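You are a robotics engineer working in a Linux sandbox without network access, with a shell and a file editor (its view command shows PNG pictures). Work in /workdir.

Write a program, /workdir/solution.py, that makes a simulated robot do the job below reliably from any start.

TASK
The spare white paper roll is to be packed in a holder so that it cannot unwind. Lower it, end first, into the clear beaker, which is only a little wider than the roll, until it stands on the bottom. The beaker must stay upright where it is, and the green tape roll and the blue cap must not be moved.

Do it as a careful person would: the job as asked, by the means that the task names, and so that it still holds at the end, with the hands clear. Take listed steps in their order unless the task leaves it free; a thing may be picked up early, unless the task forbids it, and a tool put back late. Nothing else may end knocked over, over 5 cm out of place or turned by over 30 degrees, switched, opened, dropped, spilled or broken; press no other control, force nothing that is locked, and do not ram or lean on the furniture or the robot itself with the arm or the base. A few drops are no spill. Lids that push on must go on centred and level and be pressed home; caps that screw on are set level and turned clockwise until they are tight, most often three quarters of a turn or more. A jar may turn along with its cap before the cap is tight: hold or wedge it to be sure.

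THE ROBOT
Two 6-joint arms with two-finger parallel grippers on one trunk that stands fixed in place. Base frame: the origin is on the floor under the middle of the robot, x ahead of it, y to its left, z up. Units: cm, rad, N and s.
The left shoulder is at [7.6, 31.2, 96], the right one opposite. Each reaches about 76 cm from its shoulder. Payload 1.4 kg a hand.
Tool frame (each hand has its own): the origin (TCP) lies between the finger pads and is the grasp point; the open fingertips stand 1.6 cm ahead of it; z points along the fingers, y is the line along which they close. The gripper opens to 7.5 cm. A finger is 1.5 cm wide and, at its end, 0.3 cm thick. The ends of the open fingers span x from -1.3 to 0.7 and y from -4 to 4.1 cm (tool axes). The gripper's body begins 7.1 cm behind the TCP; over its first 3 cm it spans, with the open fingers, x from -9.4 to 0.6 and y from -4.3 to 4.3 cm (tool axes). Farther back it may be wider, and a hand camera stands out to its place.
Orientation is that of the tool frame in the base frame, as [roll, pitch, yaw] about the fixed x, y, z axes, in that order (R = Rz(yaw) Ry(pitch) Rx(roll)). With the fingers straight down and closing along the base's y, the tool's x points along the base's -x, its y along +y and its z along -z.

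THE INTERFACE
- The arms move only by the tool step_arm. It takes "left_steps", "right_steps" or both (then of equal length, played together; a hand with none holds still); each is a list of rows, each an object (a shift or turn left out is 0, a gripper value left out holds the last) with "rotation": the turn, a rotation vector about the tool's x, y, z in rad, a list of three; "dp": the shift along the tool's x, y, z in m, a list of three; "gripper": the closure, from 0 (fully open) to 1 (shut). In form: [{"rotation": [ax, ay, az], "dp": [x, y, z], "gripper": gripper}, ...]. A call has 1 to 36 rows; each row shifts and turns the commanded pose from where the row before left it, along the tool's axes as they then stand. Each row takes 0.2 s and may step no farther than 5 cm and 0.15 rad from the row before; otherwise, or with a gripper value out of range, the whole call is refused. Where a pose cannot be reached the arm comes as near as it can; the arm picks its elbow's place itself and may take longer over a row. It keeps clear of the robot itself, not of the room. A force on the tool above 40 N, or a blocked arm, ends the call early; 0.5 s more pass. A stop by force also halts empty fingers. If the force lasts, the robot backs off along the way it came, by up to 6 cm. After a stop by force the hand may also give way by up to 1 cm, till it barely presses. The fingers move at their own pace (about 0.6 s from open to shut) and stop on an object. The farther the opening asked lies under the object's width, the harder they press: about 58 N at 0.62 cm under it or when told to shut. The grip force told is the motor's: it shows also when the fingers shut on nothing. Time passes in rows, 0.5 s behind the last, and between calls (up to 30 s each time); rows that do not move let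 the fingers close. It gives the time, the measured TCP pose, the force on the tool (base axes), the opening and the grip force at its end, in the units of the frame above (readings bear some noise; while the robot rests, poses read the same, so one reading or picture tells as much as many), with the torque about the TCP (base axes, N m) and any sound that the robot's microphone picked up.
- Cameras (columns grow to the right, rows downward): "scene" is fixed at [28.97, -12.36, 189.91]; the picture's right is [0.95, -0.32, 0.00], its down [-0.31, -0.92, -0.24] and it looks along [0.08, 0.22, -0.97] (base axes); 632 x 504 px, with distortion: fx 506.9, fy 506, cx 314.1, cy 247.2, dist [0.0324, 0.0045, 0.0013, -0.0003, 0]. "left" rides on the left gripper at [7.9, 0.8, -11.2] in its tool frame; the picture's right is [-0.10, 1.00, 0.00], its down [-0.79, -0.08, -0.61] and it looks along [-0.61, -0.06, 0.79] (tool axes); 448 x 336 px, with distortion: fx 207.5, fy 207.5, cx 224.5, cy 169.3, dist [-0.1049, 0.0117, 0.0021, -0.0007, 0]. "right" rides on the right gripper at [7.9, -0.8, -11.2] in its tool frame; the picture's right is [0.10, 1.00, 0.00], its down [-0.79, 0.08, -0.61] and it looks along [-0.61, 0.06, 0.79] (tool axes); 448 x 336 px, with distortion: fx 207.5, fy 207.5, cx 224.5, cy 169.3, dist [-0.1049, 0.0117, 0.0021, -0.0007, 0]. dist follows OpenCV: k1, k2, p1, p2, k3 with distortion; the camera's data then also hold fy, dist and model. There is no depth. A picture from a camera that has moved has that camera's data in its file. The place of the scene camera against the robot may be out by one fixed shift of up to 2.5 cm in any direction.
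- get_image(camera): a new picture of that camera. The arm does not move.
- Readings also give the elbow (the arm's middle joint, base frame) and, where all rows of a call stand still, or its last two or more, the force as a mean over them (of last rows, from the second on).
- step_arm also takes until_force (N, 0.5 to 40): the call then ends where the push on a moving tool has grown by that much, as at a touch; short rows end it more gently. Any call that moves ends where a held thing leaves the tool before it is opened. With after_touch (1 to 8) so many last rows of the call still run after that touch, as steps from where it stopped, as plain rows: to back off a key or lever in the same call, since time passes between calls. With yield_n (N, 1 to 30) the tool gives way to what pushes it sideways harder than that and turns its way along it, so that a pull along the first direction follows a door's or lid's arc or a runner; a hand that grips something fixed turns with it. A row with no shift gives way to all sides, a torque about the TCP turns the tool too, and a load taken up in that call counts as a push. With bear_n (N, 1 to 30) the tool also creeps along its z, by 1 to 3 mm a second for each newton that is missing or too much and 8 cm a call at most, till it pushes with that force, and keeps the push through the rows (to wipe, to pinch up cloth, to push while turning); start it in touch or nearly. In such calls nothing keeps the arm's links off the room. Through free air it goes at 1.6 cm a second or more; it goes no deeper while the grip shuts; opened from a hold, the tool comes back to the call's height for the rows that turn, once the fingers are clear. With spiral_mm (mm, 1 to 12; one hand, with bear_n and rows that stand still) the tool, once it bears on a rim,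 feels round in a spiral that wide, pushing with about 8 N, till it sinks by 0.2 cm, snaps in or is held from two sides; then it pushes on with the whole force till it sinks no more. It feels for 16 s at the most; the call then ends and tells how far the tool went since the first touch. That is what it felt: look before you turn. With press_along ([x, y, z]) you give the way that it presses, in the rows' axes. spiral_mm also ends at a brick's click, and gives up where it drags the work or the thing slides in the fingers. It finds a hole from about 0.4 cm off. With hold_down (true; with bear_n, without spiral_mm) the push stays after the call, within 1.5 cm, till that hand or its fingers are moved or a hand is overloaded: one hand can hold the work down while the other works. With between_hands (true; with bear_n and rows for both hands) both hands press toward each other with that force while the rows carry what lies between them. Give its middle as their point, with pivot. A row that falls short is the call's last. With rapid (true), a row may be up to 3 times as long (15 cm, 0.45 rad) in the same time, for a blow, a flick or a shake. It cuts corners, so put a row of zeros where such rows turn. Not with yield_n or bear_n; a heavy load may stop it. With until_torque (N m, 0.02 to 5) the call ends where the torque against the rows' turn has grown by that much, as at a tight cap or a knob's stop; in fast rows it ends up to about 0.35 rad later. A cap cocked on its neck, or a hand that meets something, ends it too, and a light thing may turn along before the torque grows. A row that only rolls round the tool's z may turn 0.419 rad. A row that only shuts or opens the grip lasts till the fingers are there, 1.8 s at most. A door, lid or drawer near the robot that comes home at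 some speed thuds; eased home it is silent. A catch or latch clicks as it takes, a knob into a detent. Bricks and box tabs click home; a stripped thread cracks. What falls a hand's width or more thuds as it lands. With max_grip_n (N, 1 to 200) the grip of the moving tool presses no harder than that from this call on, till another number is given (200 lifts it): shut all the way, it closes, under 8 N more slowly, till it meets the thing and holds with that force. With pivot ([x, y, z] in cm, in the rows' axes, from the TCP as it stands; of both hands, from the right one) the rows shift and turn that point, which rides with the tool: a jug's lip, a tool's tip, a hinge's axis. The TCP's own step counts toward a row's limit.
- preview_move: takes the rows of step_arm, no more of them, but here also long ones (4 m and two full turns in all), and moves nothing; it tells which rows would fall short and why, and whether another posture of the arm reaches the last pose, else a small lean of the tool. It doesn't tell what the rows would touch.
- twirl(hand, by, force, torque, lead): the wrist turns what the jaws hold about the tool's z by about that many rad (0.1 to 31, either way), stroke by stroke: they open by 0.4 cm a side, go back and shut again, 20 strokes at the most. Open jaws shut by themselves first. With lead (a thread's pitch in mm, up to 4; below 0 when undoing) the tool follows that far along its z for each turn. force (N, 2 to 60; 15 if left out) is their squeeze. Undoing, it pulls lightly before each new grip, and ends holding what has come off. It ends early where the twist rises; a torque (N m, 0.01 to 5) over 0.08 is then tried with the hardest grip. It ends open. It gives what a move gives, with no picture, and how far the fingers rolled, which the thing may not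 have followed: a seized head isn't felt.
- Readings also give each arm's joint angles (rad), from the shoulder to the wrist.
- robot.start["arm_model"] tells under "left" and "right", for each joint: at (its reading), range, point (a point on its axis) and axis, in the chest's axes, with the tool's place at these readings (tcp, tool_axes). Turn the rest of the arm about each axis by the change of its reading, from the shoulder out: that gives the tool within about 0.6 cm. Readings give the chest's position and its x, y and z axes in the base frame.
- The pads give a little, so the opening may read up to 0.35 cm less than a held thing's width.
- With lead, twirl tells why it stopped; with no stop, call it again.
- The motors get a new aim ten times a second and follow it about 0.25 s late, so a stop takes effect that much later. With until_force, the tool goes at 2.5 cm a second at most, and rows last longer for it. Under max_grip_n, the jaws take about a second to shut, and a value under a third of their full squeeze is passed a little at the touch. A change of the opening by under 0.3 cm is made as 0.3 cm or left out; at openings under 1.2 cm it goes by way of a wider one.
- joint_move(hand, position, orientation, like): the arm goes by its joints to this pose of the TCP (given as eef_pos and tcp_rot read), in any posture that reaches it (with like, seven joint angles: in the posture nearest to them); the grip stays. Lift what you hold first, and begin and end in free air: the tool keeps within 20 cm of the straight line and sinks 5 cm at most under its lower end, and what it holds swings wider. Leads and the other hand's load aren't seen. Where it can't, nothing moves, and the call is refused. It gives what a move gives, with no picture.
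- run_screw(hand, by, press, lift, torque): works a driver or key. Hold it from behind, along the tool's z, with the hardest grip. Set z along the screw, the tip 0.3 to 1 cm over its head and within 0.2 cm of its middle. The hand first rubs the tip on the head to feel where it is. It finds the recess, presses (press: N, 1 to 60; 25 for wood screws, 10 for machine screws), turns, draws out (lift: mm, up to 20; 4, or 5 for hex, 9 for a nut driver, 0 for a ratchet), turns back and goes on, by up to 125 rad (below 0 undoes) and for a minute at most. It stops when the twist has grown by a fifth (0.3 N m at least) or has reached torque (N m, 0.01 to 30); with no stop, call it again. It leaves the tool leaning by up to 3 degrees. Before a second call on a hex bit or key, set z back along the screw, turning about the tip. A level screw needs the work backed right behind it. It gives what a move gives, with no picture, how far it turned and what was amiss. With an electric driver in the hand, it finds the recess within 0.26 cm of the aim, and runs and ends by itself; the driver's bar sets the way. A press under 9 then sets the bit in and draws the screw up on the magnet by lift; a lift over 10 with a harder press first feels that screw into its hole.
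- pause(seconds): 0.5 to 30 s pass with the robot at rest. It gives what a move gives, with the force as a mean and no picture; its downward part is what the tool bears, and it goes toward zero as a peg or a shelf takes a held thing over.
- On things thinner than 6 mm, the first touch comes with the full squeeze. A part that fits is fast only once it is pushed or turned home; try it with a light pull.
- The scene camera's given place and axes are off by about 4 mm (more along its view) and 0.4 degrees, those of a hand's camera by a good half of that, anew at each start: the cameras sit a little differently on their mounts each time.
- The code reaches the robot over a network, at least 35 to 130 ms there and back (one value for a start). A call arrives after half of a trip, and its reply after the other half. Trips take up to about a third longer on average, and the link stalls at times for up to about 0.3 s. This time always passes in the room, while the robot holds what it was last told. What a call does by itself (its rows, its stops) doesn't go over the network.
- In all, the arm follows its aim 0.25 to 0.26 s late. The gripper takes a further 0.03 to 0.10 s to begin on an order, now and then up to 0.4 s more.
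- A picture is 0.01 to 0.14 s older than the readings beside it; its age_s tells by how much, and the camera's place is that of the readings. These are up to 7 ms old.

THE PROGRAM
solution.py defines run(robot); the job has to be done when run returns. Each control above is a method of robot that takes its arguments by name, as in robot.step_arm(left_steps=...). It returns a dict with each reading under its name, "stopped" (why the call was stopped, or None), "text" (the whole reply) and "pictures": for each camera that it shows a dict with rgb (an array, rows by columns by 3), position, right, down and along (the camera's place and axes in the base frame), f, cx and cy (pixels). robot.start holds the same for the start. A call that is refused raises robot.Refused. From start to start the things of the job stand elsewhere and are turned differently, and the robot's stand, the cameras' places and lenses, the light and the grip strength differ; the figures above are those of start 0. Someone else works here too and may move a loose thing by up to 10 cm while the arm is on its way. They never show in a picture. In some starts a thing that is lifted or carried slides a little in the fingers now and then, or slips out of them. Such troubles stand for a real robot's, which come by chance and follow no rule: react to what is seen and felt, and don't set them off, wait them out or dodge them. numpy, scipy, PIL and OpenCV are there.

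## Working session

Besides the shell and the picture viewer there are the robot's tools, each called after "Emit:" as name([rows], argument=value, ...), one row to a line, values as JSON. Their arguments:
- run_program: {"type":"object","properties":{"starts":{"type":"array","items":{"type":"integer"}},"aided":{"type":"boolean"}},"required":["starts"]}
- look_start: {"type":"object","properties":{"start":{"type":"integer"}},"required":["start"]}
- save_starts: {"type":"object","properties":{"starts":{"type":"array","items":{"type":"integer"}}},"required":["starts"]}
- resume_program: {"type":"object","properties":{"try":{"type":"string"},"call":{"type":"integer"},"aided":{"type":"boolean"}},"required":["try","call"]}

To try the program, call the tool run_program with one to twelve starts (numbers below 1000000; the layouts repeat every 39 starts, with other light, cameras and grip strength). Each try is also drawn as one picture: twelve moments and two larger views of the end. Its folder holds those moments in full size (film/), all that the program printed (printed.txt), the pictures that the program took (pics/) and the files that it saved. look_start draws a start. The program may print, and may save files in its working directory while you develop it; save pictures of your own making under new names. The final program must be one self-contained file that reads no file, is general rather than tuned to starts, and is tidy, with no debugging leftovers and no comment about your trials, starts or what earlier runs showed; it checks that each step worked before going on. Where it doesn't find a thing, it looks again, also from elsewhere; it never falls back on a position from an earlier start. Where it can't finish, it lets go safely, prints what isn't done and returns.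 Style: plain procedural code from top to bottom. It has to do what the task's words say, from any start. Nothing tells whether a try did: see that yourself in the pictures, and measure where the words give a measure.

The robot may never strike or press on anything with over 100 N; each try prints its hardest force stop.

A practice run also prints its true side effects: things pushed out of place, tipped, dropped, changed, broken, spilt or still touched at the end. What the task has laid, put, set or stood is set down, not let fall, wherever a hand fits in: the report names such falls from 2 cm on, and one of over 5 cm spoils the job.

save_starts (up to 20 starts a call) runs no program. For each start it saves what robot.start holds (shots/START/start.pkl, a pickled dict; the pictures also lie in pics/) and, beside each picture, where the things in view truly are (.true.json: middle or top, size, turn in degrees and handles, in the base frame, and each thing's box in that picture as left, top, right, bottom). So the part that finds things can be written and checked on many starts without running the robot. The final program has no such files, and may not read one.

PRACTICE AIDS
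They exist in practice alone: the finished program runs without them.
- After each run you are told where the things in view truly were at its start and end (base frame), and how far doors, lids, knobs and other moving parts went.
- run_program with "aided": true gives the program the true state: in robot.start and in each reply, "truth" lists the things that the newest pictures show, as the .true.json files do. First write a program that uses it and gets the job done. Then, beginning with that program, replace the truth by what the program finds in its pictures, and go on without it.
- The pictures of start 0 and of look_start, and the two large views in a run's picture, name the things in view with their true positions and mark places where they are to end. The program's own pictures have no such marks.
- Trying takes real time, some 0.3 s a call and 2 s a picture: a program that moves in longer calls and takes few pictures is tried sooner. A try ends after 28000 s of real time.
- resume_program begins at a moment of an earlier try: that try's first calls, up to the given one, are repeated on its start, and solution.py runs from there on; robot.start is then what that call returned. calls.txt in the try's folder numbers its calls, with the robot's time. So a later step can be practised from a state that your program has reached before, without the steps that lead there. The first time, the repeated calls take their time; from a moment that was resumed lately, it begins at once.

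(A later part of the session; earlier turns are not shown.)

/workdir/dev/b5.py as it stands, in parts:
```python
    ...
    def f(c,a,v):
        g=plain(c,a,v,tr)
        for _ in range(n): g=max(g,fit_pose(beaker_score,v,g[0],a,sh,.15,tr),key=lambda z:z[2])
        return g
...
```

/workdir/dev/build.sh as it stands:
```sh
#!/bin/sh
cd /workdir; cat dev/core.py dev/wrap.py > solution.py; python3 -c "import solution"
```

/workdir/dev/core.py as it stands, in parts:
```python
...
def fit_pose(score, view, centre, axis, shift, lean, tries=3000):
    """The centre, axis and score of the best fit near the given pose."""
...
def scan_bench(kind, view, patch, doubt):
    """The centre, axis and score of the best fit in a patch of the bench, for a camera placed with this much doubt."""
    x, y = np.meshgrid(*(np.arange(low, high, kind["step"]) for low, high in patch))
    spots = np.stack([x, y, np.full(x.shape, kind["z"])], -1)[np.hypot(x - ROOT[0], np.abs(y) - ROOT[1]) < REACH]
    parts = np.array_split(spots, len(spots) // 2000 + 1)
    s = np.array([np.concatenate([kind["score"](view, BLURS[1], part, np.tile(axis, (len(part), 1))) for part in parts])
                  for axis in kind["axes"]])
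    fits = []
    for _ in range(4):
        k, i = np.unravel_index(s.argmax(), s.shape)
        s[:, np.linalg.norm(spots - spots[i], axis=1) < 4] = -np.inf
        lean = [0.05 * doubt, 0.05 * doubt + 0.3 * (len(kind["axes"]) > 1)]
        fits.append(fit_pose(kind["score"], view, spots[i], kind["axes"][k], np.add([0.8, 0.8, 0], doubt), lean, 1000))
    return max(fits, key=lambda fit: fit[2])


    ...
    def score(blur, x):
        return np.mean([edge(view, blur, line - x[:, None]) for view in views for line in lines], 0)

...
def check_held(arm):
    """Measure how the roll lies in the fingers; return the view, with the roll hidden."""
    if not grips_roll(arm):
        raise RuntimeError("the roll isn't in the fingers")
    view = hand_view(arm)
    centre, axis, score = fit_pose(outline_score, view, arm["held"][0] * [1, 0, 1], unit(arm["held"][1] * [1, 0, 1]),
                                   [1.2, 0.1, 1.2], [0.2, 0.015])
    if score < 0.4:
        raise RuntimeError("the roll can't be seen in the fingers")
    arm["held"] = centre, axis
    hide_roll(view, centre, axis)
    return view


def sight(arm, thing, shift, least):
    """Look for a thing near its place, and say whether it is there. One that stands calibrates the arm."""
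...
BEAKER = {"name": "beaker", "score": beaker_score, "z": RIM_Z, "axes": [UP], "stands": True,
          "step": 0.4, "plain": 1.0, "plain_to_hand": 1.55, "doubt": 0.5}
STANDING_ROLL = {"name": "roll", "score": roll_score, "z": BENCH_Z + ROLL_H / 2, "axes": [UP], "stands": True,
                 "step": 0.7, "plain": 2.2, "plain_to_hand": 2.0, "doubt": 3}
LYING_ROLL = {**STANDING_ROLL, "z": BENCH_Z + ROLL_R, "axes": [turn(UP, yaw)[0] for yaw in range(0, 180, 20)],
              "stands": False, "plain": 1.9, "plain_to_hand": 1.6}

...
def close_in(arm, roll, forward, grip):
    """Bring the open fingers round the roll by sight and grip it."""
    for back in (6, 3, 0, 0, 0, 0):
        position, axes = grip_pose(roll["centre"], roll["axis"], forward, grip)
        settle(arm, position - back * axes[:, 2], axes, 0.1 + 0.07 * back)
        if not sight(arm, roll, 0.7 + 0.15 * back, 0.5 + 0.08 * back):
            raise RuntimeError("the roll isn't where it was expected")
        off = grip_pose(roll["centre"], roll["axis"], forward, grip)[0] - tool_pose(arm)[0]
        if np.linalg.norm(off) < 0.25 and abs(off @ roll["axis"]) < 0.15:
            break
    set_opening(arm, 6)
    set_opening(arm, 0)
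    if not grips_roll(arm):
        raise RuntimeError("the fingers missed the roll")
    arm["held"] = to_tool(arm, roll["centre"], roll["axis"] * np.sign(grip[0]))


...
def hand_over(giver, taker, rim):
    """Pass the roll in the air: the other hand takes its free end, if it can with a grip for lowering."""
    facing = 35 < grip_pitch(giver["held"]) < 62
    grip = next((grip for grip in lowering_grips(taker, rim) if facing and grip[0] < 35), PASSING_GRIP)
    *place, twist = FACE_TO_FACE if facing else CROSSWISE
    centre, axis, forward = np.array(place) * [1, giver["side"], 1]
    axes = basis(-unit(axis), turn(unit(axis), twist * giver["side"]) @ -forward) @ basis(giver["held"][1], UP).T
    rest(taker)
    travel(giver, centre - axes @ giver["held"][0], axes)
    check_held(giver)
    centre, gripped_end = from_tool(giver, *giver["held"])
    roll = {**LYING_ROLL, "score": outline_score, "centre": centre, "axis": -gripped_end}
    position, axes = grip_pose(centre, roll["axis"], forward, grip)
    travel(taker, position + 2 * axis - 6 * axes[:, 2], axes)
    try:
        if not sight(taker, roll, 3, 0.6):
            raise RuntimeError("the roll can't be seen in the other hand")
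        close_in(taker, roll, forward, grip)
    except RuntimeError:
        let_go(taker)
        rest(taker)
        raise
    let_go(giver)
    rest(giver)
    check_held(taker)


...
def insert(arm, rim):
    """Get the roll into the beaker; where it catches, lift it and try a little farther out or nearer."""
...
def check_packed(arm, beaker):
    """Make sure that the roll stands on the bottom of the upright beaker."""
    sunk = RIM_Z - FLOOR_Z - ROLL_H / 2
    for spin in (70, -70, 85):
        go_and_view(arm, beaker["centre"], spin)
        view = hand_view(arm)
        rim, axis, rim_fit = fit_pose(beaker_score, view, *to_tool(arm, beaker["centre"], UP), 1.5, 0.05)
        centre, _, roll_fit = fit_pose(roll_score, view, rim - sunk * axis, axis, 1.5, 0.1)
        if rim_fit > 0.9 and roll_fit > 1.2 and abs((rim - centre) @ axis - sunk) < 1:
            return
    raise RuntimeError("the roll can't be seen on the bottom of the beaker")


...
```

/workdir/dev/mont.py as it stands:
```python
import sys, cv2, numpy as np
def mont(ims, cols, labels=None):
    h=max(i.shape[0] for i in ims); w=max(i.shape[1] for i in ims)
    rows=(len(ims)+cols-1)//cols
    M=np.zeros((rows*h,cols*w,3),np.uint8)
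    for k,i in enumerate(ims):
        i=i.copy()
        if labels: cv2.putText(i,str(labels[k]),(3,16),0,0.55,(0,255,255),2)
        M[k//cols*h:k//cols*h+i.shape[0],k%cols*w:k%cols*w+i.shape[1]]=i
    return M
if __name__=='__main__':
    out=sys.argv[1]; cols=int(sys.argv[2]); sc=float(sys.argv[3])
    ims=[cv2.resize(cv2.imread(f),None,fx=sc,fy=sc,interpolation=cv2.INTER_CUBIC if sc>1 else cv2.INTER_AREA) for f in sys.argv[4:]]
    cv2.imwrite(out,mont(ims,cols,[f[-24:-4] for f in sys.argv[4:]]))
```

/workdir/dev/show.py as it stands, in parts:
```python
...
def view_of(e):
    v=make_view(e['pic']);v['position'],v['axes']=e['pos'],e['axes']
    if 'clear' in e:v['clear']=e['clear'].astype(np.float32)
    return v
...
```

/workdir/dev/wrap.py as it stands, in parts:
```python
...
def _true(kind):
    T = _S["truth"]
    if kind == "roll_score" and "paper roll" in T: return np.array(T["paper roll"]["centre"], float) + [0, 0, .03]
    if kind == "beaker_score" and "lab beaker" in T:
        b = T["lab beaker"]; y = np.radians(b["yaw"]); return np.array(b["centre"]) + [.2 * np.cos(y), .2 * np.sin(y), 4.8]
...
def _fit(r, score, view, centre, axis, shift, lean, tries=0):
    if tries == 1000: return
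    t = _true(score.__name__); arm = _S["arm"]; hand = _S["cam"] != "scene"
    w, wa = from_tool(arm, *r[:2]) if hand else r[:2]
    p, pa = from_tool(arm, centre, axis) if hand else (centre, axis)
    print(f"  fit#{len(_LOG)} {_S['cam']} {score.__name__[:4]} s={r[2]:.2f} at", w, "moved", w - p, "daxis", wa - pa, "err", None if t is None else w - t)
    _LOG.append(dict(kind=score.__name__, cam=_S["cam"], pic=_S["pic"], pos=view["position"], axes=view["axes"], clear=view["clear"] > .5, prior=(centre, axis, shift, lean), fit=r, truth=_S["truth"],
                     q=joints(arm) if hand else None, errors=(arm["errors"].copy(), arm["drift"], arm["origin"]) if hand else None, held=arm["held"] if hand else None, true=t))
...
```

View /workdir/dev/m.png

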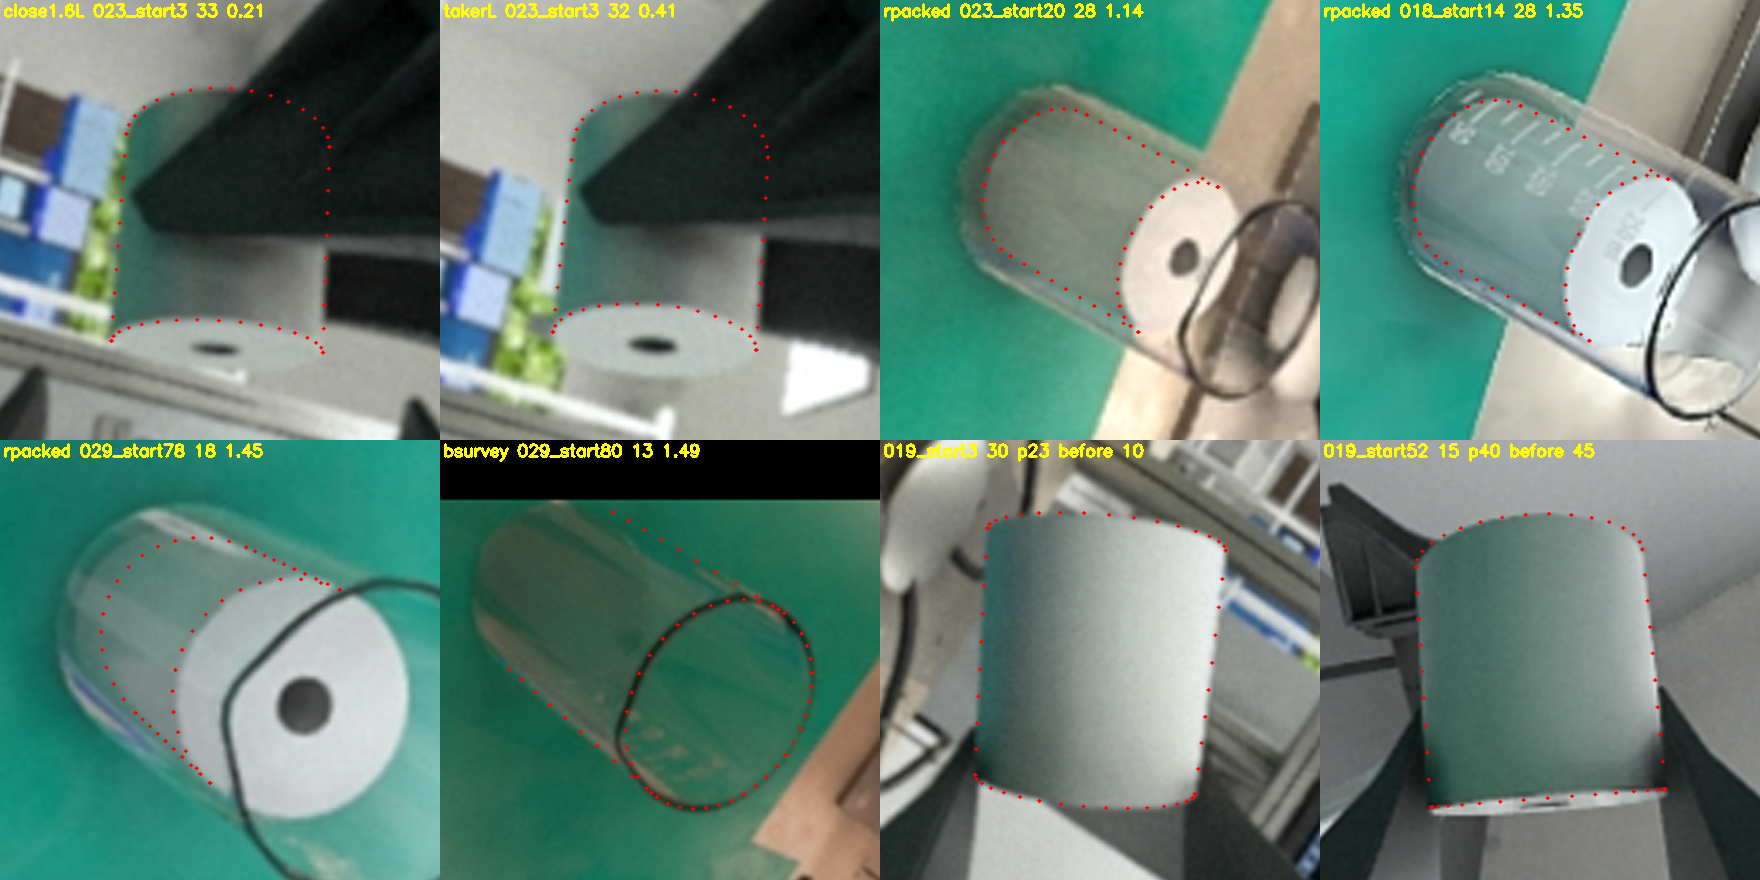

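```bash
cd /workdir; python3 - <<'E'
s=open('dev/core.py').read()
def rep(a,b):
    global s
    assert s.count(a)==1,(s.count(a),a)
    s=s.replace(a,b)
rep('    if score < 0.4:\n','    if score < 0.25:\n')
rep('0.7 + 0.15 * back, 0.5 + 0.08 * back)','0.7 + 0.15 * back, 0.25 + 0.04 * back)')
rep('sight(taker, roll, 3, 0.6)','sight(taker, roll, 3, 0.4)')
rep('"score": outline_score, "centre": centre','"score": outline_score if facing else roll_score, "centre": centre')
rep('"plain": 1.0, "plain_to_hand": 1.55,','"plain": 0.8, "plain_to_hand": 1.5,')
rep('"plain": 2.2, "plain_to_hand": 2.0,','"plain": 1.55, "plain_to_hand": 1.15,')
rep('"plain": 1.9, "plain_to_hand": 1.6}','"plain": 1.05, "plain_to_hand": 1.0}')
rep('roll_fit > 1.2 and abs((rim - centre) @ axis - sunk) < 1:','roll_fit > 0.75 and abs((rim - centre) @ axis - sunk) < 1.3:')
rep('''    fits = []
    for _ in range(4):''','''    fits = []
    for _ in range(8):''')
open('dev/core.py','w').write(s)
w=open('dev/wrap.py').read()
w=w.replace('''    if kind == "roll_score" and''','''    if kind in ("roll_score", "outline_score") and''').replace('''_LOG.append(dict(kind=score.__name__, cam=_S["cam"], pic=_S["pic"], pos=view["position"], axes=view["axes"], clear=view["clear"] > .5, prior=(centre''','''_LOG.append(dict(kind=score.__name__.replace("outline", "roll"), cam=_S["cam"], pic=_S["pic"], pos=view["position"], axes=view["axes"], clear=view["clear"] > .5, prior=(centre''')
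open('dev/wrap.py','w').write(w)
E
cat > dev/q40.py <<'E'
import sys,pickle,glob; sys.path.insert(0,'/workdir/dev')
from show import *
np.set_printoptions(precision=2,suppress=True)
L=pickle.load(open('runs/023_start3/log.pkl','rb'))
for k in range(22,45):
    e=L[k]
    if e['kind']=='roll_score' and e.get('prior') is not None:
        c,a,shift,lean=e['prior']; v=view_of(e); v['clear'][:]=1
        print(k,e['cam'],shift,*['%.2f(%.2f)'%(f[2],np.linalg.norm(f[0]-e['fit'][0])) for f in (fit_pose(s,v,c,a,shift,lean,4000) for s in (outline_score,roll_score))])
S=[]
for r in sorted(glob.glob('runs/029*/log.pkl')):
    for e in pickle.load(open(r,'rb')):
        if e['kind']=='beaker_score' and e.get('prior') and e['prior'][2]==2.5:
            S.append(fit_pose(roll_score,view_of(e),e['fit'][0]-6.25*e['fit'][1],e['fit'][1],1.5,.1)[2])
print('empty beaker',np.sort(S)[::-1])
E
python3 dev/q40.py
```

```text
23 left 5 1.61(0.05) 1.95(0.06)
24 left 2.5 1.72(0.06) 1.75(0.07)
27 left 1.5999999999999999 1.50(0.03) 2.00(0.04)
28 left 1.15 1.46(0.13) 1.96(0.14)
29 left 0.7 1.25(0.07) 1.82(0.04)
30 left [1.2, 0.1, 1.2] 1.40(0.01) 1.99(0.01)
31 left [1.2, 0.1, 1.2] 1.50(0.02) 2.10(0.02)
32 right 3 0.41(0.10) 0.97(0.12)
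33 right 1.5999999999999999 0.22(0.16) 0.59(0.13)
34 right 1.15 0.18(0.06) 0.35(0.07)
35 right 0.7 0.31(0.23) 0.31(0.25)
36 right 0.7 0.31(0.29) 0.30(0.32)
37 right [1.2, 0.1, 1.2] 0.79(0.06) 0.79(0.06)
38 right [1.2, 0.1, 1.2] 0.90(0.02) 0.90(0.03)
39 left 3 1.67(0.04) 1.80(0.05)
40 left 1.5999999999999999 1.35(0.10) 1.35(0.10)
41 left 1.15 1.40(0.02) 1.40(0.02)
42 left 0.7 1.45(0.02) 1.45(0.02)
43 left [1.2, 0.1, 1.2] 1.32(0.01) 1.32(0.01)
44 left [1.2, 0.1, 1.2] 0.94(0.05) 0.94(0.05)
empty beaker [0.89 0.88 0.71 0.56 0.49 0.45 0.45 0.45 0.42 0.4  0.38 0.38 0.37 0.35
 0.34 0.32 0.28 0.28 0.27 0.27 0.27 0.25 0.25 0.14]
```

```bash
cd /workdir; sed -i 's/0.7 + 0.15 \* back, 0.25 + 0.04 \* back)/0.7 + 0.15 * back, 0.1)/; s/roll_fit > 0.75 and/roll_fit > 0.95 and/' dev/core.py; sh dev/build.sh; sed -n '/== lower_in/,/RELEASE/p' runs/029_start59/out.txt | cut -c1-200
```

```text
== lower_in 234.0 
== survey 234.0 
  fit#22 right roll s=2.16 at [ 69.13  -4.06 112.47] moved [-0.02  0.05  0.  ] daxis [-0.01 -0.    0.01] err [ 0.63  0.14 -0.16]
  held right [2.47 0.02 1.97] pitch -0.6 depth 0.93 w 5.34 t 245.8
  fit#23 right beak s=2.50 at [80.59 -7.65 99.3 ] moved [-0.05 -0.06 -0.2 ] daxis [ 0.02  0.01 -0.  ] err [ 0.61 -0.14 -0.2 ]
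     errors [-0.01 -0.04  0.   -3.98 -0.99 -1.82] drift [-1.91  0.44  0.36] origin [0.3  0.01 0.  ] thing [80.67 -7.58 99.5 ]
  fit#24 right roll s=2.00 at [ 73.23  -9.74 106.37] moved [0.03 0.   0.03] daxis [0.01 0.   0.  ] err [ 0.63 -0.14  0.34]
  held right [ 2.46 -0.01  2.01] pitch -1.5 depth 0.96 w 5.34 t 258.4
  settle [ 77.52  -8.48 106.63] [0.54, 0.15] first [-0.08 -0.    0.53] last [ 0.01  0.02 -0.15] F [-3.3 -1.7 -0.6] q3 0.51 pitch -15.5
  fit#25 right roll s=1.93 at [ 80.01  -7.75 104.61] moved [-0.01 -0.01 -0.04] daxis [0.01 0.   0.  ] err [ 0.81 -0.15  0.28]
  held right [ 2.49 -0.01  1.99] pitch -2.1 depth 0.92 w 5.34 t 267.2
  fit#26 right beak s=0.63 at [81.03 -7.45 99.81] moved [0.35 0.13 0.31] daxis [ 0.  0. -0.] err [1.05 0.06 0.31]
     errors [ 0.    0.41  0.01 -4.66 -0.92 -1.83] drift [-2.18  0.39  0.52] origin [ 0.4  -0.04  0.  ] thing [80.66 -7.57 99.5 ]
== descend 267.2 
  settle [ 77.2   -8.56 106.21] [0.42] first [ 0.03 -0.03 -0.42] last [ 0.03 -0.03 -0.42] F [-2.5  0.  -0.1] q3 0.54 pitch -18.1
  settle [ 77.27  -8.54 105.5 ] [0.45] first [-0.06 -0.07  0.44] last [-0.06 -0.07  0.44] F [10.8  3.3 -1.1] q3 0.56 pitch -17.1
  settle [ 77.35  -8.51 104.79] [0.36] first [-0.06 -0.04  0.36] last [-0.06 -0.04  0.36] F [2.1 0.  0.5] q3 0.54 pitch -16.1
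  settle [ 77.34  -8.52 104.11] [0.67, 0.42] first [ 0.07  0.   -0.67] last [ 0.    0.14 -0.4 ] F [-1.3  0.1 -2.2] q3 0.58 pitch -18.1
  settle [ 77.46  -8.48 103.38] [0.23, 0.24] first [-0.05  0.16 -0.17] last [-0.04  0.16 -0.18] F [ 4.6  2.6 -2.5] q3 0.56 pitch -15.1
Trouble at the beaker: the beaker is out of reach.
  fit#27 right roll s=1.77 at [ 79.6   -7.83 103.21] moved [-0.09 -0.03 -0.11] daxis [0.09 0.03 0.02] err [ 0.2  -0.13  0.18]
  held right [ 2.57 -0.01  1.87] pitch -7.5 depth 0.88 w 5.34 t 279.0
== descend 279.0 
Trouble at the beaker: the beaker is out of reach.
  fit#28 right roll s=1.71 at [ 79.79  -7.85 103.6 ] moved [0.18 0.05 0.28] daxis [-0.08 -0.02 -0.01] err [ 0.39 -0.05  0.37]
  held right [ 2.35 -0.01  2.12] pitch -2.8 depth 1.08 w 5.34 t 281.4
== descend 281.4 
  settle [ 77.21  -8.57 105.98] [0.56, 0.28] first [ 0.03 -0.01 -0.56] last [ 0.   -0.02 -0.28] F [ 6.8  2.2 -1.5] q3 0.56 pitch -14.8
  settle [ 77.21  -8.57 105.28] [0.26] first [-0.02 -0.03  0.26] last [-0.02 -0.03  0.26] F [-3.8  0.1 -2.4] q3 0.61 pitch -14.8
  settle [ 77.28  -8.55 104.57] [0.63, 0.4] first [-0.04 -0.06  0.62] last [-0.02 -0.03  0.4 ] F [-5.1 -1.2  0. ] q3 0.59 pitch -13.8
  settle [ 77.41  -8.51 103.86] [0.1] first [-0.04 -0.02  0.09] last [-0.04 -0.02  0.09] F [-2.5 -0.5 -0.1] q3 0.56 pitch -12.8
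  settle [ 77.45  -8.5  103.17] [0.34] first [ 0.02 -0.   -0.34] last [ 0.02 -0.   -0.34] F [-2.7 -0.8  0.2] q3 0.57 pitch -13.8
  settle [ 77.44  -8.5  102.64] [0.03] first [ 0.02 -0.01 -0.01] last [ 0.02 -0.01 -0.01] F [ 7.3  2.4 -2.3] q3 0.53 pitch -10.8
  RELEASE roll-rim [-0.38 -0.29  0.83] tilts 169 0 fall 7.1 meant [-0.74 -0.24  1.26] depth 1.08
```

Emit:
run_program(starts=[72,81,82,83,84,85,86,87,88,89,90,91], aided=true)

```text
start 72: the program ran to its end; ended at 194 s after 69 calls; force stops 0; side effects: none; picture: runs/030_start72/film.png
truly, at the start (base frame, cm): paper roll middle [63.3, 21.3, 92.8], turned -5.0 degrees; lab beaker middle [61.3, 3.7, 94.7], turned -164.0 degrees; insulating tape middle [75.3, 29.2, 90.9], turned 161.0 degrees; cap middle [57.7, 41.5, 91.3], turned -90.0 degrees; blue crate middle [60.5, -43.5, 95.2], turned -90.0 degrees
truly, at the end (base frame, cm): paper roll middle [61.9, 3.7, 93.2], turned -28.0 degrees; lab beaker middle [61.9, 3.8, 94.7], turned -177.0 degrees; insulating tape middle [75.3, 29.2, 90.9], turned 161.0 degrees; cap middle [57.7, 41.5, 91.3], turned -90.0 degrees; blue crate middle [60.5, -43.5, 95.2], turned -90.0 degrees
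  plan (array([ 0.99, -0.14,  0.  ]), (38, 1.2, 0.2))
== close_in 116.0 (38, 1.2, 0.2)
  RELEASE roll-rim [-0.11  0.16 -1.57] tilts 1 0 fall 4.7 meant [-0.05  0.02 -1.17] depth 1.15
Done: the roll stands on the bottom of the beaker.

start 81: the program ran to its end; ended at 1465 s after 374 calls; force stops 0; side effects: none; picture: runs/030_start81/film.png
truly, at the start (base frame, cm): paper roll middle [50.7, 15.8, 92.8], turned -145.0 degrees; lab beaker middle [69.4, 3.3, 94.7], turned 62.0 degrees; insulating tape middle [73.8, 31.9, 90.9], turned 117.0 degrees; cap middle [58.0, 31.8, 91.3], turned -90.0 degrees; blue crate middle [55.5, -48.5, 95.2], turned -90.0 degrees
truly, at the end (base frame, cm): paper roll middle [62.9, 0.6, 92.7], turned -13.0 degrees; lab beaker middle [69.4, 3.3, 94.7], turned 62.0 degrees; insulating tape middle [73.8, 31.9, 90.9], turned 117.0 degrees; cap middle [58.0, 31.8, 91.3], turned -90.0 degrees; blue crate middle [55.5, -48.5, 95.2], turned -90.0 degrees
  plan (array([ 0.96, -0.3 ,  0.  ]), (50, 2.5, 0.2))
== close_in 123.9 (50, 2.5, 0.2)
   !! stopped stopped in row 1 (left hand): the held thing left the tool; the commanded pose is now the measured one
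   !! sound ['heard: thud']
Trouble: the left arm was stopped: stopped in row 1 (left hand): the held thing left the tool; the commanded pose is now the measured one.
  plan None
  plan None
Trouble: the roll can't be reached.
  plan None
  plan None
Trouble: the roll can't be reached.
  plan None
  plan None
Trouble: the roll can't be reached.
  plan None
  plan None
Trouble: the roll can't be reached.
  plan None
  plan None
Trouble: the roll can't be reached.
  plan None
  plan None
Trouble: the roll can't be reached.
Not done: the roll doesn't stand in the beaker.

start 82: the program ran to its end; ended at 175 s after 65 calls; force stops 0; side effects: none; picture: runs/030_start82/film.png
truly, at the start (base frame, cm): paper roll middle [57.1, 34.0, 92.8], turned 52.0 degrees; lab beaker middle [54.9, 16.1, 94.7], turned 179.0 degrees; insulating tape middle [73.6, 26.3, 90.9], turned -96.0 degrees; cap middle [58.0, 45.0, 91.3], turned -90.0 degrees; blue crate middle [55.5, -48.5, 95.2], turned -90.0 degrees
truly, at the end (base frame, cm): paper roll middle [54.7, 16.2, 93.2], turned 31.0 degrees; lab beaker middle [54.9, 16.1, 94.7], turned 180.0 degrees; insulating tape middle [73.6, 26.3, 90.9], turned -96.0 degrees; cap middle [58.0, 45.0, 91.3], turned -90.0 degrees; blue crate middle [55.5, -48.5, 95.2], turned -90.0 degrees
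  plan (array([1.  , 0.08, 0.  ]), (42, 1.2, 0.2))
== close_in 107.7 (42, 1.2, 0.2)
  RELEASE roll-rim [-0.    0.1  -1.57] tilts 0 0 fall 4.7 meant [-0.    0.07 -1.44] depth 1.11
Done: the roll stands on the bottom of the beaker.

start 83: the program ran to its end; ended at 298 s after 99 calls; force stops 0; side effects: none; picture: runs/030_start83/film.png
truly, at the start (base frame, cm): paper roll middle [56.8, 10.0, 92.8], turned 115.0 degrees; lab beaker middle [63.0, -2.4, 94.7], turned -171.0 degrees; insulating tape middle [80.8, 14.9, 90.9], turned -134.0 degrees; cap middle [63.0, 24.3, 91.3], turned -90.0 degrees; blue crate middle [60.5, -43.5, 95.2], turned -90.0 degrees
truly, at the end (base frame, cm): paper roll middle [62.8, -2.5, 93.2], turned 70.0 degrees; lab beaker middle [63.0, -2.4, 94.7], turned -171.0 degrees; insulating tape middle [80.8, 14.9, 90.9], turned -134.0 degrees; cap middle [63.0, 24.3, 91.3], turned -90.0 degrees; blue crate middle [60.5, -43.5, 95.2], turned -90.0 degrees
  plan (array([ 0.94, -0.35,  0.  ]), (50, 2.5, 0.2))
== close_in 146.0 (50, 2.5, 0.2)
== close_in 196.9 (32, 1.2, 0.2)
  RELEASE roll-rim [-0.1   0.03 -1.07] tilts 179 0 fall 5.2 meant [-0.05  0.05 -1.06] depth 1.24
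Done: the roll stands on the bottom of the beaker.

start 84: the program ran to its end; ended at 298 s after 97 calls; force stops 0; side effects: none; picture: runs/030_start84/film.png
truly, at the start (base frame, cm): paper roll middle [57.4, 24.4, 92.8], turned 58.0 degrees; lab beaker middle [66.2, -2.9, 94.7], turned -34.0 degrees; insulating tape middle [74.9, 21.8, 90.9], turned 27.0 degrees; cap middle [67.0, 36.5, 91.3], turned -90.0 degrees; blue crate middle [55.5, -48.5, 95.2], turned -90.0 degrees
truly, at the end (base frame, cm): paper roll middle [66.3, -3.1, 93.2], turned 140.0 degrees; lab beaker middle [66.1, -2.7, 94.7], turned -34.0 degrees; insulating tape middle [74.9, 21.8, 90.9], turned 27.0 degrees; cap middle [67.0, 36.5, 91.3], turned -90.0 degrees; blue crate middle [55.5, -48.5, 95.2], turned -90.0 degrees
  plan (array([ 0.99, -0.12,  0.  ]), (50, 2.5, 0.2))
== close_in 152.7 (50, 2.5, 0.2)
== close_in 199.3 (26, 1.2, 0.2)
  RELEASE roll-rim [-0.17  0.01 -1.87] tilts 180 0 fall 4.4 meant [-0.01 -0.06 -1.52] depth 0.86
Done: the roll stands on the bottom of the beaker.

start 85: the program ran to its end; ended at 308 s after 99 calls; force stops 0; side effects: none; picture: runs/030_start85/film.png
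truly, at the start (base frame, cm): paper roll middle [69.5, 15.9, 92.8], turned -2.0 degrees; lab beaker middle [58.2, -3.0, 94.7], turned 10.0 degrees; insulating tape middle [74.2, 2.6, 90.9], turned 149.0 degrees; cap middle [63.0, 15.6, 91.3], turned -90.0 degrees; blue crate middle [60.5, -53.5, 95.2], turned -90.0 degrees
truly, at the end (base frame, cm): paper roll middle [58.2, -3.1, 93.2], turned -164.0 degrees; lab beaker middle [58.2, -3.0, 94.7], turned 10.0 degrees; insulating tape middle [74.2, 2.6, 90.9], turned 149.0 degrees; cap middle [63.0, 15.6, 91.3], turned -90.0 degrees; blue crate middle [60.5, -53.5, 95.2], turned -90.0 degrees
  plan (array([ 0.98, -0.21,  0.  ]), (37, 1.7, 0.2))
== close_in 141.9 (37, 1.7, 0.2)
== close_in 194.8 (34, 1.2, 0.2)
  RELEASE roll-rim [-0.1  -0.13 -1.47] tilts 180 0 fall 4.8 meant [ 0.04 -0.   -1.15] depth 1.26
Done: the roll stands on the bottom of the beaker.

start 86: the program ran to its end; ended at 188 s after 65 calls; force stops 0; side effects: none; picture: runs/030_start86/film.png
truly, at the start (base frame, cm): paper roll middle [51.6, 33.7, 92.8], turned 116.0 degrees; lab beaker middle [49.3, 2.9, 94.7], turned -116.0 degrees; insulating tape middle [58.2, 22.9, 90.9], turned -95.0 degrees; cap middle [51.0, 41.5, 91.3], turned -90.0 degrees; blue crate middle [55.5, -43.5, 95.2], turned -90.0 degrees
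truly, at the end (base frame, cm): paper roll middle [48.9, 3.0, 93.2], turned 78.0 degrees; lab beaker middle [49.2, 2.9, 94.7], turned -116.0 degrees; insulating tape middle [58.2, 22.9, 90.9], turned -95.0 degrees; cap middle [51.0, 41.5, 91.3], turned -90.0 degrees; blue crate middle [55.5, -43.5, 95.2], turned -90.0 degrees
   !! reach ['right hand out of reach, approached as far as the arm can: row 3 (row 3: joint 4 at its end (1 is at the shoulder); short by 0.7 cm and 
  plan (array([1.  , 0.09, 0.  ]), (42, 1.2, 0.2))
== close_in 117.7 (42, 1.2, 0.2)
  RELEASE roll-rim [ 0.09 -0.02 -1.47] tilts 2 0 fall 4.8 meant [ 0.07  0.09 -1.25] depth 1.13
Done: the roll stands on the bottom of the beaker.

start 87: the program ran to its end; ended at 335 s after 109 calls; force stops 0; side effects: none; picture: runs/030_start87/film.png
truly, at the start (base frame, cm): paper roll middle [60.8, 15.7, 92.8], turned 52.0 degrees; lab beaker middle [64.7, 1.8, 94.7], turned 55.0 degrees; insulating tape middle [79.7, 28.8, 90.9], turned -172.0 degrees; cap middle [63.0, 26.3, 91.3], turned -90.0 degrees; blue crate middle [60.6, -43.5, 95.2], turned -90.0 degrees
truly, at the end (base frame, cm): paper roll middle [65.0, 1.6, 93.2], turned 147.0 degrees; lab beaker middle [64.9, 1.4, 94.7], turned 66.0 degrees; insulating tape middle [79.7, 28.8, 90.9], turned -172.0 degrees; cap middle [63.0, 26.3, 91.3], turned -90.0 degrees; blue crate middle [60.6, -43.5, 95.2], turned -90.0 degrees
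  plan (array([ 0.97, -0.26,  0.  ]), (50, 2.5, 0.2))
== close_in 120.3 (50, 2.5, 0.2)
== close_in 230.8 (26, 1.2, 0.2)
  RELEASE roll-rim [-0.11 -0.06 -1.47] tilts 180 0 fall 4.8 meant [-0.05 -0.02 -1.26] depth 1.19
Done: the roll stands on the bottom of the beaker.

start 88: the program ran to its end; ended at 218 s after 73 calls; force stops 0; side effects: none; picture: runs/030_start88/film.png
truly, at the start (base frame, cm): paper roll middle [52.8, 24.9, 92.8], turned 8.0 degrees; lab beaker middle [49.4, -4.3, 94.7], turned 154.0 degrees; insulating tape middle [71.2, 15.8, 90.9], turned 158.0 degrees; cap middle [58.0, 33.2, 91.3], turned -90.0 degrees; blue crate middle [55.5, -48.5, 95.2], turned -90.0 degrees
truly, at the end (base frame, cm): paper roll middle [49.3, -4.3, 93.2], turned -24.0 degrees; lab beaker middle [49.4, -4.3, 94.7], turned 154.0 degrees; insulating tape middle [71.2, 15.8, 90.9], turned 158.0 degrees; cap middle [58.0, 33.2, 91.3], turned -90.0 degrees; blue crate middle [55.5, -48.5, 95.2], turned -90.0 degrees
  plan (array([ 0.99, -0.1 ,  0.  ]), (42, 1.2, 0.2))
== close_in 144.1 (42, 1.2, 0.2)
  RELEASE roll-rim [ 0.08 -0.09 -1.57] tilts 0 0 fall 4.7 meant [-0.03 -0.06 -1.41] depth 1.00
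Done: the roll stands on the bottom of the beaker.

start 89: the program ran to its end; ended at 476 s after 153 calls; force stops 0; side effects: none; picture: runs/030_start89/film.png
truly, at the start (base frame, cm): paper roll middle [65.1, 12.1, 92.8], turned -41.0 degrees; lab beaker middle [71.3, -11.2, 94.7], turned -62.0 degrees; insulating tape middle [77.5, 12.4, 90.9], turned -87.0 degrees; cap middle [68.0, 21.2, 91.3], turned -90.0 degrees
truly, at the end (base frame, cm): paper roll middle [71.1, -11.5, 93.2], turned -138.0 degrees; lab beaker middle [71.3, -11.3, 94.7], turned -63.0 degrees; insulating tape middle [77.5, 12.4, 90.9], turned -87.0 degrees; cap middle [68.0, 21.2, 91.3], turned -90.0 degrees
  plan (array([ 0.95, -0.3 ,  0.  ]), (45, 2.5, 0.2))
== close_in 149.0 (45, 2.5, 0.2)
   !! stopped stopped in row 7 (left hand): the held thing left the tool; the commanded pose is now the measured one
Trouble: the left arm was stopped: stopped in row 7 (left hand): the held thing left the tool; the commanded pose is now the measured one.
  plan (array([ 0.95, -0.3 ,  0.  ]), (45, 2.5, 0.2))
== close_in 310.6 (45, 2.5, 0.2)
== close_in 358.8 (16, 1.2, 0.2)
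  RELEASE roll-rim [-0.29 -0.02 -1.27] tilts 179 0 fall 5.0 meant [ 0.05 -0.05 -1.23] depth 1.16
Done: the roll stands on the bottom of the beaker.

start 90: the program ran to its end; ended at 327 s after 107 calls; force stops 0; side effects: none; picture: runs/030_start90/film.png
truly, at the start (base frame, cm): paper roll middle [61.0, 14.4, 92.8], turned -151.0 degrees; lab beaker middle [78.0, -4.1, 94.7], turned -27.0 degrees; insulating tape middle [78.5, 9.8, 90.9], turned -14.0 degrees; cap middle [73.0, 21.5, 91.3], turned -90.0 degrees
truly, at the end (base frame, cm): paper roll middle [78.1, -4.3, 93.2], turned -26.0 degrees; lab beaker middle [78.0, -4.1, 94.7], turned -27.0 degrees; insulating tape middle [78.5, 9.8, 90.9], turned -14.0 degrees; cap middle [73.0, 21.5, 91.3], turned -90.0 degrees; blue crate middle [60.5, -63.5, 95.2], turned -90.0 degrees
  plan (array([ 0.96, -0.27,  0.  ]), (50, 2.5, 0.2))
== close_in 158.2 (50, 2.5, 0.2)
== close_in 207.0 (2, 1.05, 0.2)
  RELEASE roll-rim [-0.08 -0.11 -1.67] tilts 180 0 fall 4.6 meant [-0.07  0.13 -1.38] depth 1.04
Done: the roll stands on the bottom of the beaker.

start 91: the program ran to its end; ended at 315 s after 101 calls; force stops 0; side effects: none; picture: runs/030_start91/film.png
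truly, at the start (base frame, cm): paper roll middle [66.3, 14.5, 92.8], turned -103.0 degrees; lab beaker middle [68.0, -16.9, 94.7], turned -124.0 degrees; insulating tape middle [66.7, 3.7, 90.9], turned -72.0 degrees; cap middle [59.9, 21.5, 91.3], turned -90.0 degrees
truly, at the end (base frame, cm): paper roll middle [67.7, -17.1, 93.2], turned -78.0 degrees; lab beaker middle [68.0, -16.8, 94.7], turned -124.0 degrees; insulating tape middle [66.7, 3.7, 90.9], turned -72.0 degrees; cap middle [59.9, 21.5, 91.3], turned -90.0 degrees; blue crate middle [60.5, -63.5, 95.2], turned -90.0 degrees
  plan (array([ 0.97, -0.25,  0.  ]), (45, 2.5, 0.2))
== close_in 150.9 (45, 2.5, 0.2)
== close_in 204.6 (34, 1.2, 0.2)
  RELEASE roll-rim [ 0.11  0.07 -1.57] tilts 176 0 fall 4.7 meant [ 0.01 -0.03 -1.24] depth 1.33
Done: the roll stands on the bottom of the beaker.
```

View /workdir/runs/030_start81/film.png

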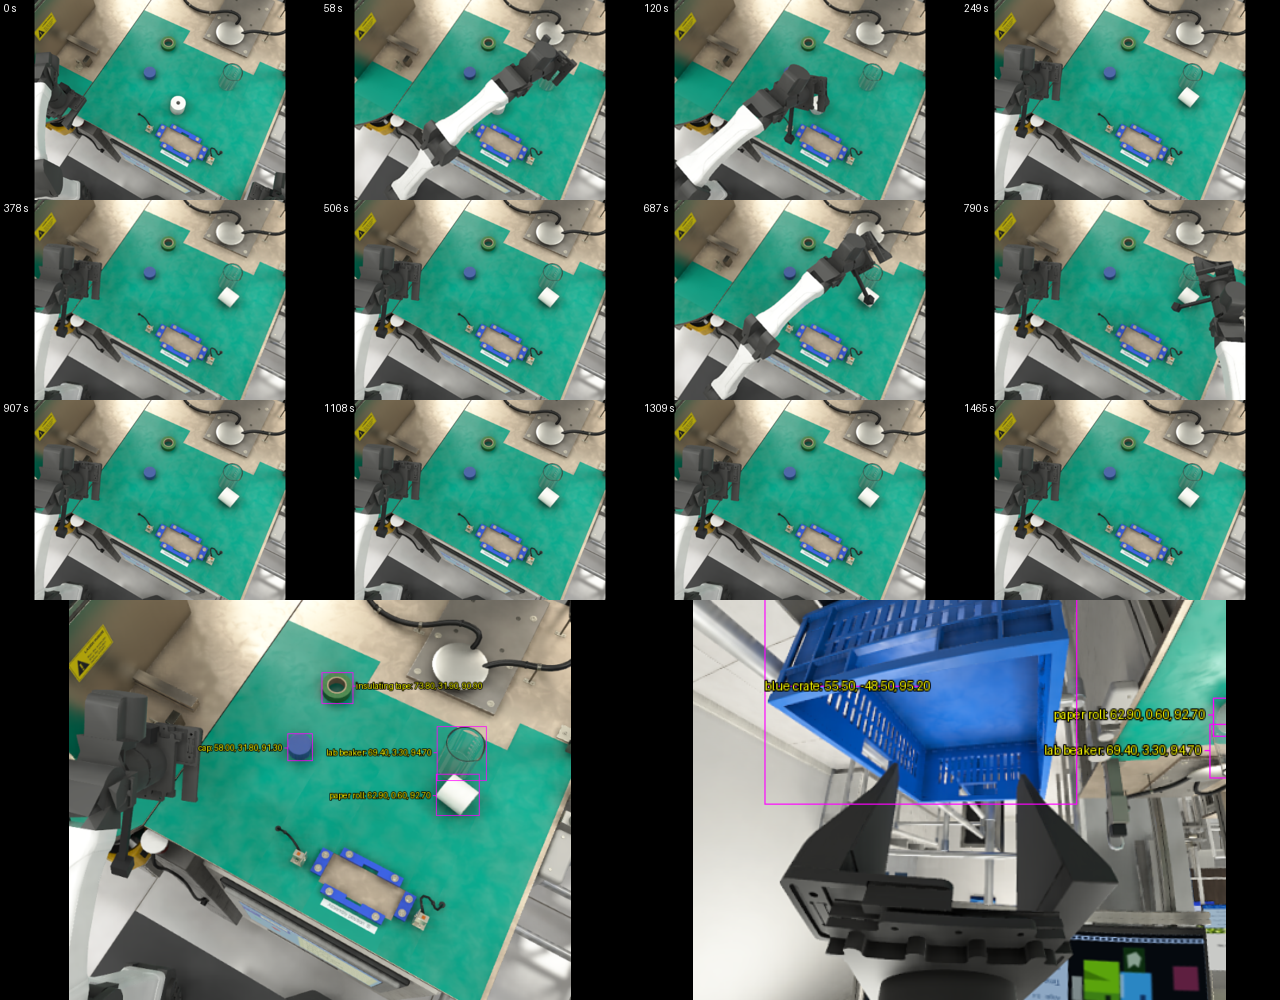

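```bash
cd /workdir; sed -n '/== pick/,/plan None/p' runs/030_start81/out.txt | cut -c1-200; grep -h -B3 "held thing left" runs/0[12][0-9]*/out.txt runs/030*/out.txt | grep -E "^==|held (left|right)|opening|!! stopped" | cut -c1-110 | head -70
```

```text
== pick 114.8 
== close_in 123.9 (50, 2.5, 0.2)
  settle [46.45 17.75 99.38] [0.21] first [-0.02 -0.03  0.21] last [-0.02 -0.03  0.21] F [ 3.9 -0.9  1.5] q3 1.77 pitch 50.0
  fit#9 left outl s=1.29 at [50.46 16.55 92.86] moved [-0.06  0.06  0.01] daxis [ 0.01 -0.   -0.  ] err [-0.24  0.75  0.03]
     errors [ 0.04  0.18  0.02  2.29  1.62 -0.33] drift [ 0.74 -0.47  0.1 ] origin [-0.44  0.63  0.  ] thing [50.52 16.52 92.85]
  settle [48.28 17.21 97.08] [0.63, 0.1] first [-0.24  0.04 -0.58] last [0.07 0.02 0.08] F [ 0.6 -0.3 -4.1] q3 1.77 pitch 50.0
  fit#10 left outl s=1.19 at [50.46 16.39 92.9 ] moved [-0.06 -0.13  0.05] daxis [ 0. -0. -0.] err [-0.24  0.59  0.07]
     errors [ 0.04  0.2   0.02  2.25  1.23 -0.21] drift [ 0.72 -0.36  0.08] origin [-0.4   0.65  0.  ] thing [50.5  16.45 92.85]
  settle [50.11 16.57 94.78] [0.21, 0.1] first [0.04 0.17 0.12] last [ 0.05 -0.03 -0.07] F [-2.6  1.8 -1. ] q3 1.75 pitch 50.0
  fit#11 left outl s=1.07 at [50.41 16.4  92.74] moved [-0.09 -0.05 -0.11] daxis [ 0.  0. -0.] err [-0.29  0.6  -0.09]
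     errors [ 0.04  0.1  -0.01  2.44  0.96 -0.01] drift [ 0.78 -0.3   0.07] origin [-0.35  0.63  0.  ] thing [50.49 16.41 92.85]
  opening 6 6.0
  opening 0 5.4
  fit#12 left outl s=0.92 at [ 49.41  16.76 105.77] moved [-0.03 -0.01 -0.07] daxis [ 0.02 -0.01  0.01] err [-0.19  0.56  0.04]
  held left [ 1.14 -0.01  1.65] pitch 49.0 depth 2.43 w 5.4 t 143.6
== survey 143.6 
  fit#13 right beak s=2.37 at [69.82  3.55 98.1 ] moved [ 0.41 -0.59 -1.4 ] daxis [ 0.06 -0.02 -0.  ] err [ 0.33  0.07 -1.4 ]
     errors [ 0.03 -0.1  -0.04 -2.52 -0.11 -2.16] drift [-1.36  0.2   0.25] origin [-0.23  0.48  0.  ] thing [69.39  4.16 99.5 ]
  fit#14 right beak s=2.35 at [69.34  3.87 99.51] moved [-0.05 -0.29  0.01] daxis [-0.   -0.02 -0.  ] err [-0.15  0.39  0.01]
     errors [ 0.03 -0.09 -0.03 -2.53  0.38 -2.71] drift [-1.36  0.11  0.29] origin [-0.24  0.57  0.  ] thing [69.39  4.14 99.5 ]
== hand_over 183.6 
   !! stopped stopped in row 1 (left hand): the held thing left the tool; the commanded pose is now the measured one
   !! sound ['heard: thud']
Trouble: the left arm was stopped: stopped in row 1 (left hand): the held thing left the tool; the commanded pose is now the measured one.
== withdraw 223.0 
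  opening 7.5 7.45
  opening 7.5 7.5
     errors [0. 0. 0. 0. 0. 0.] drift [-0.26  0.    0.11] origin [0. 0. 0.] thing []
     errors [0. 0. 0. 0. 0. 0.] drift [-0.26  0.    0.11] origin [0. 0. 0.] thing []
== locate 248.9 
  scan#16 beaker_score [69.36  4.22 99.5 ] [ 0. -0.  1.] s=2.21 err [-0.14  0.75 -0.  ]
== survey 248.9 
  fit#17 left beak s=2.57 at [ 69.49   3.01 100.74] moved [ 0.13 -1.21  1.24] daxis [-0.06  0.06 -0.  ] err [-0.   -0.46  1.24]
     errors [0.01 0.   0.03 2.69 0.45 1.66] drift [ 0.87 -0.25 -0.08] origin [-0.36  0.43  0.  ] thing [69.41  4.16 99.5 ]
  fit#18 left beak s=2.35 at [69.27  4.1  99.22] moved [-0.14 -0.06 -0.28] daxis [-0.01 -0.   -0.  ] err [-0.22  0.62 -0.28]
     errors [0.02 0.01 0.03 2.41 0.96 0.62] drift [ 0.75 -0.32 -0.03] origin [-0.32  0.55  0.  ] thing [69.41  4.14 99.5 ]
== locate 303.3 
  scan#21 roll_score [63.54  1.12 92.85] [-0.  0.  1.] s=0.60 err [0.64 0.52 0.12]
  scan#22 roll_score [62.79  1.39 92.75] [-0.23 -0.97  0.  ] s=1.80 err [-0.11  0.79  0.02]
== survey 303.3 
  fit#23 left roll s=1.47 at [62.84  1.17 92.72] moved [ 0.05 -0.22 -0.03] daxis [ 0.   -0.    0.01] err [-0.06  0.57 -0.01]
  fit#24 left roll s=1.52 at [62.87  1.18 92.6 ] moved [ 0.02  0.   -0.12] daxis [-0.    0.    0.01] err [-0.03  0.58 -0.13]
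  plan None
  opening 0 5.36
  held left [ 1.76 -0.01  2.2 ] pitch 35.0 depth 1.51 w 5.36 t 108.4
   !! stopped stopped in row 8 (left hand): the held thing left the tool; the commanded pose is now the measur
  opening 0 5.36
  held left [ 1.83 -0.01  2.29] pitch 34.0 depth 1.40 w 5.36 t 96.8
   !! stopped stopped in row 5 (left hand): the held thing left the tool; the commanded pose is now the measur
  opening 0 5.36
  held left [ 1.02 -0.03  1.62] pitch 40.8 depth 2.48 w 5.36 t 179.4
   !! stopped stopped in row 6 (left hand): the held thing left the tool; the commanded pose is now the measur
  opening 6 6.02
  opening 0 5.38
   !! stopped stopped in row 6 (left hand): the held thing left the tool; the commanded pose is now the measur
  opening 6 5.98
  opening 0 5.34
   !! stopped stopped in row 7 (left hand): the held thing left the tool; the commanded pose is now the measur
  held left [ 0.89 -0.02  1.7 ] pitch 48.9 depth 2.55 w 5.38 t 543.3
== hand_over 543.3 
   !! stopped stopped in row 13 (left hand): the held thing left the tool; the commanded pose is now the measu
  opening 6 6.01
  opening 0 5.36
   !! stopped stopped in row 7 (left hand): the held thing left the tool; the commanded pose is now the measur
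  held left [ 0.83 -0.02  1.63] pitch 50.0 depth 2.65 w 5.4 t 179.0
== hand_over 179.0 
   !! stopped stopped in row 8 (left hand): the held thing left the tool; the commanded pose is now the measur
  opening 6 6.01
  opening 0 5.36
   !! stopped stopped in row 7 (left hand): the held thing left the tool; the commanded pose is now the measur
  opening 6 6.0
  opening 0 5.37
   !! stopped stopped in row 7 (left hand): the held thing left the tool; the commanded pose is now the measur
  opening 6 6.0
  opening 0 5.39
   !! stopped stopped in row 7 (left hand): the held thing left the tool; the commanded pose is now the measur
  opening 6 6.0
  opening 0 5.39
   !! stopped stopped in row 7 (left hand): the held thing left the tool; the commanded pose is now the measur
  opening 6 5.99
  opening 0 5.37
   !! stopped stopped in row 8 (left hand): the held thing left the tool; the commanded pose is now the measur
== hand_over 183.6 
   !! stopped stopped in row 1 (left hand): the held thing left the tool; the commanded pose is now the measur
  opening 6 5.98
  opening 0 5.41
   !! stopped stopped in row 7 (left hand): the held thing left the tool; the commanded pose is now the measur
```

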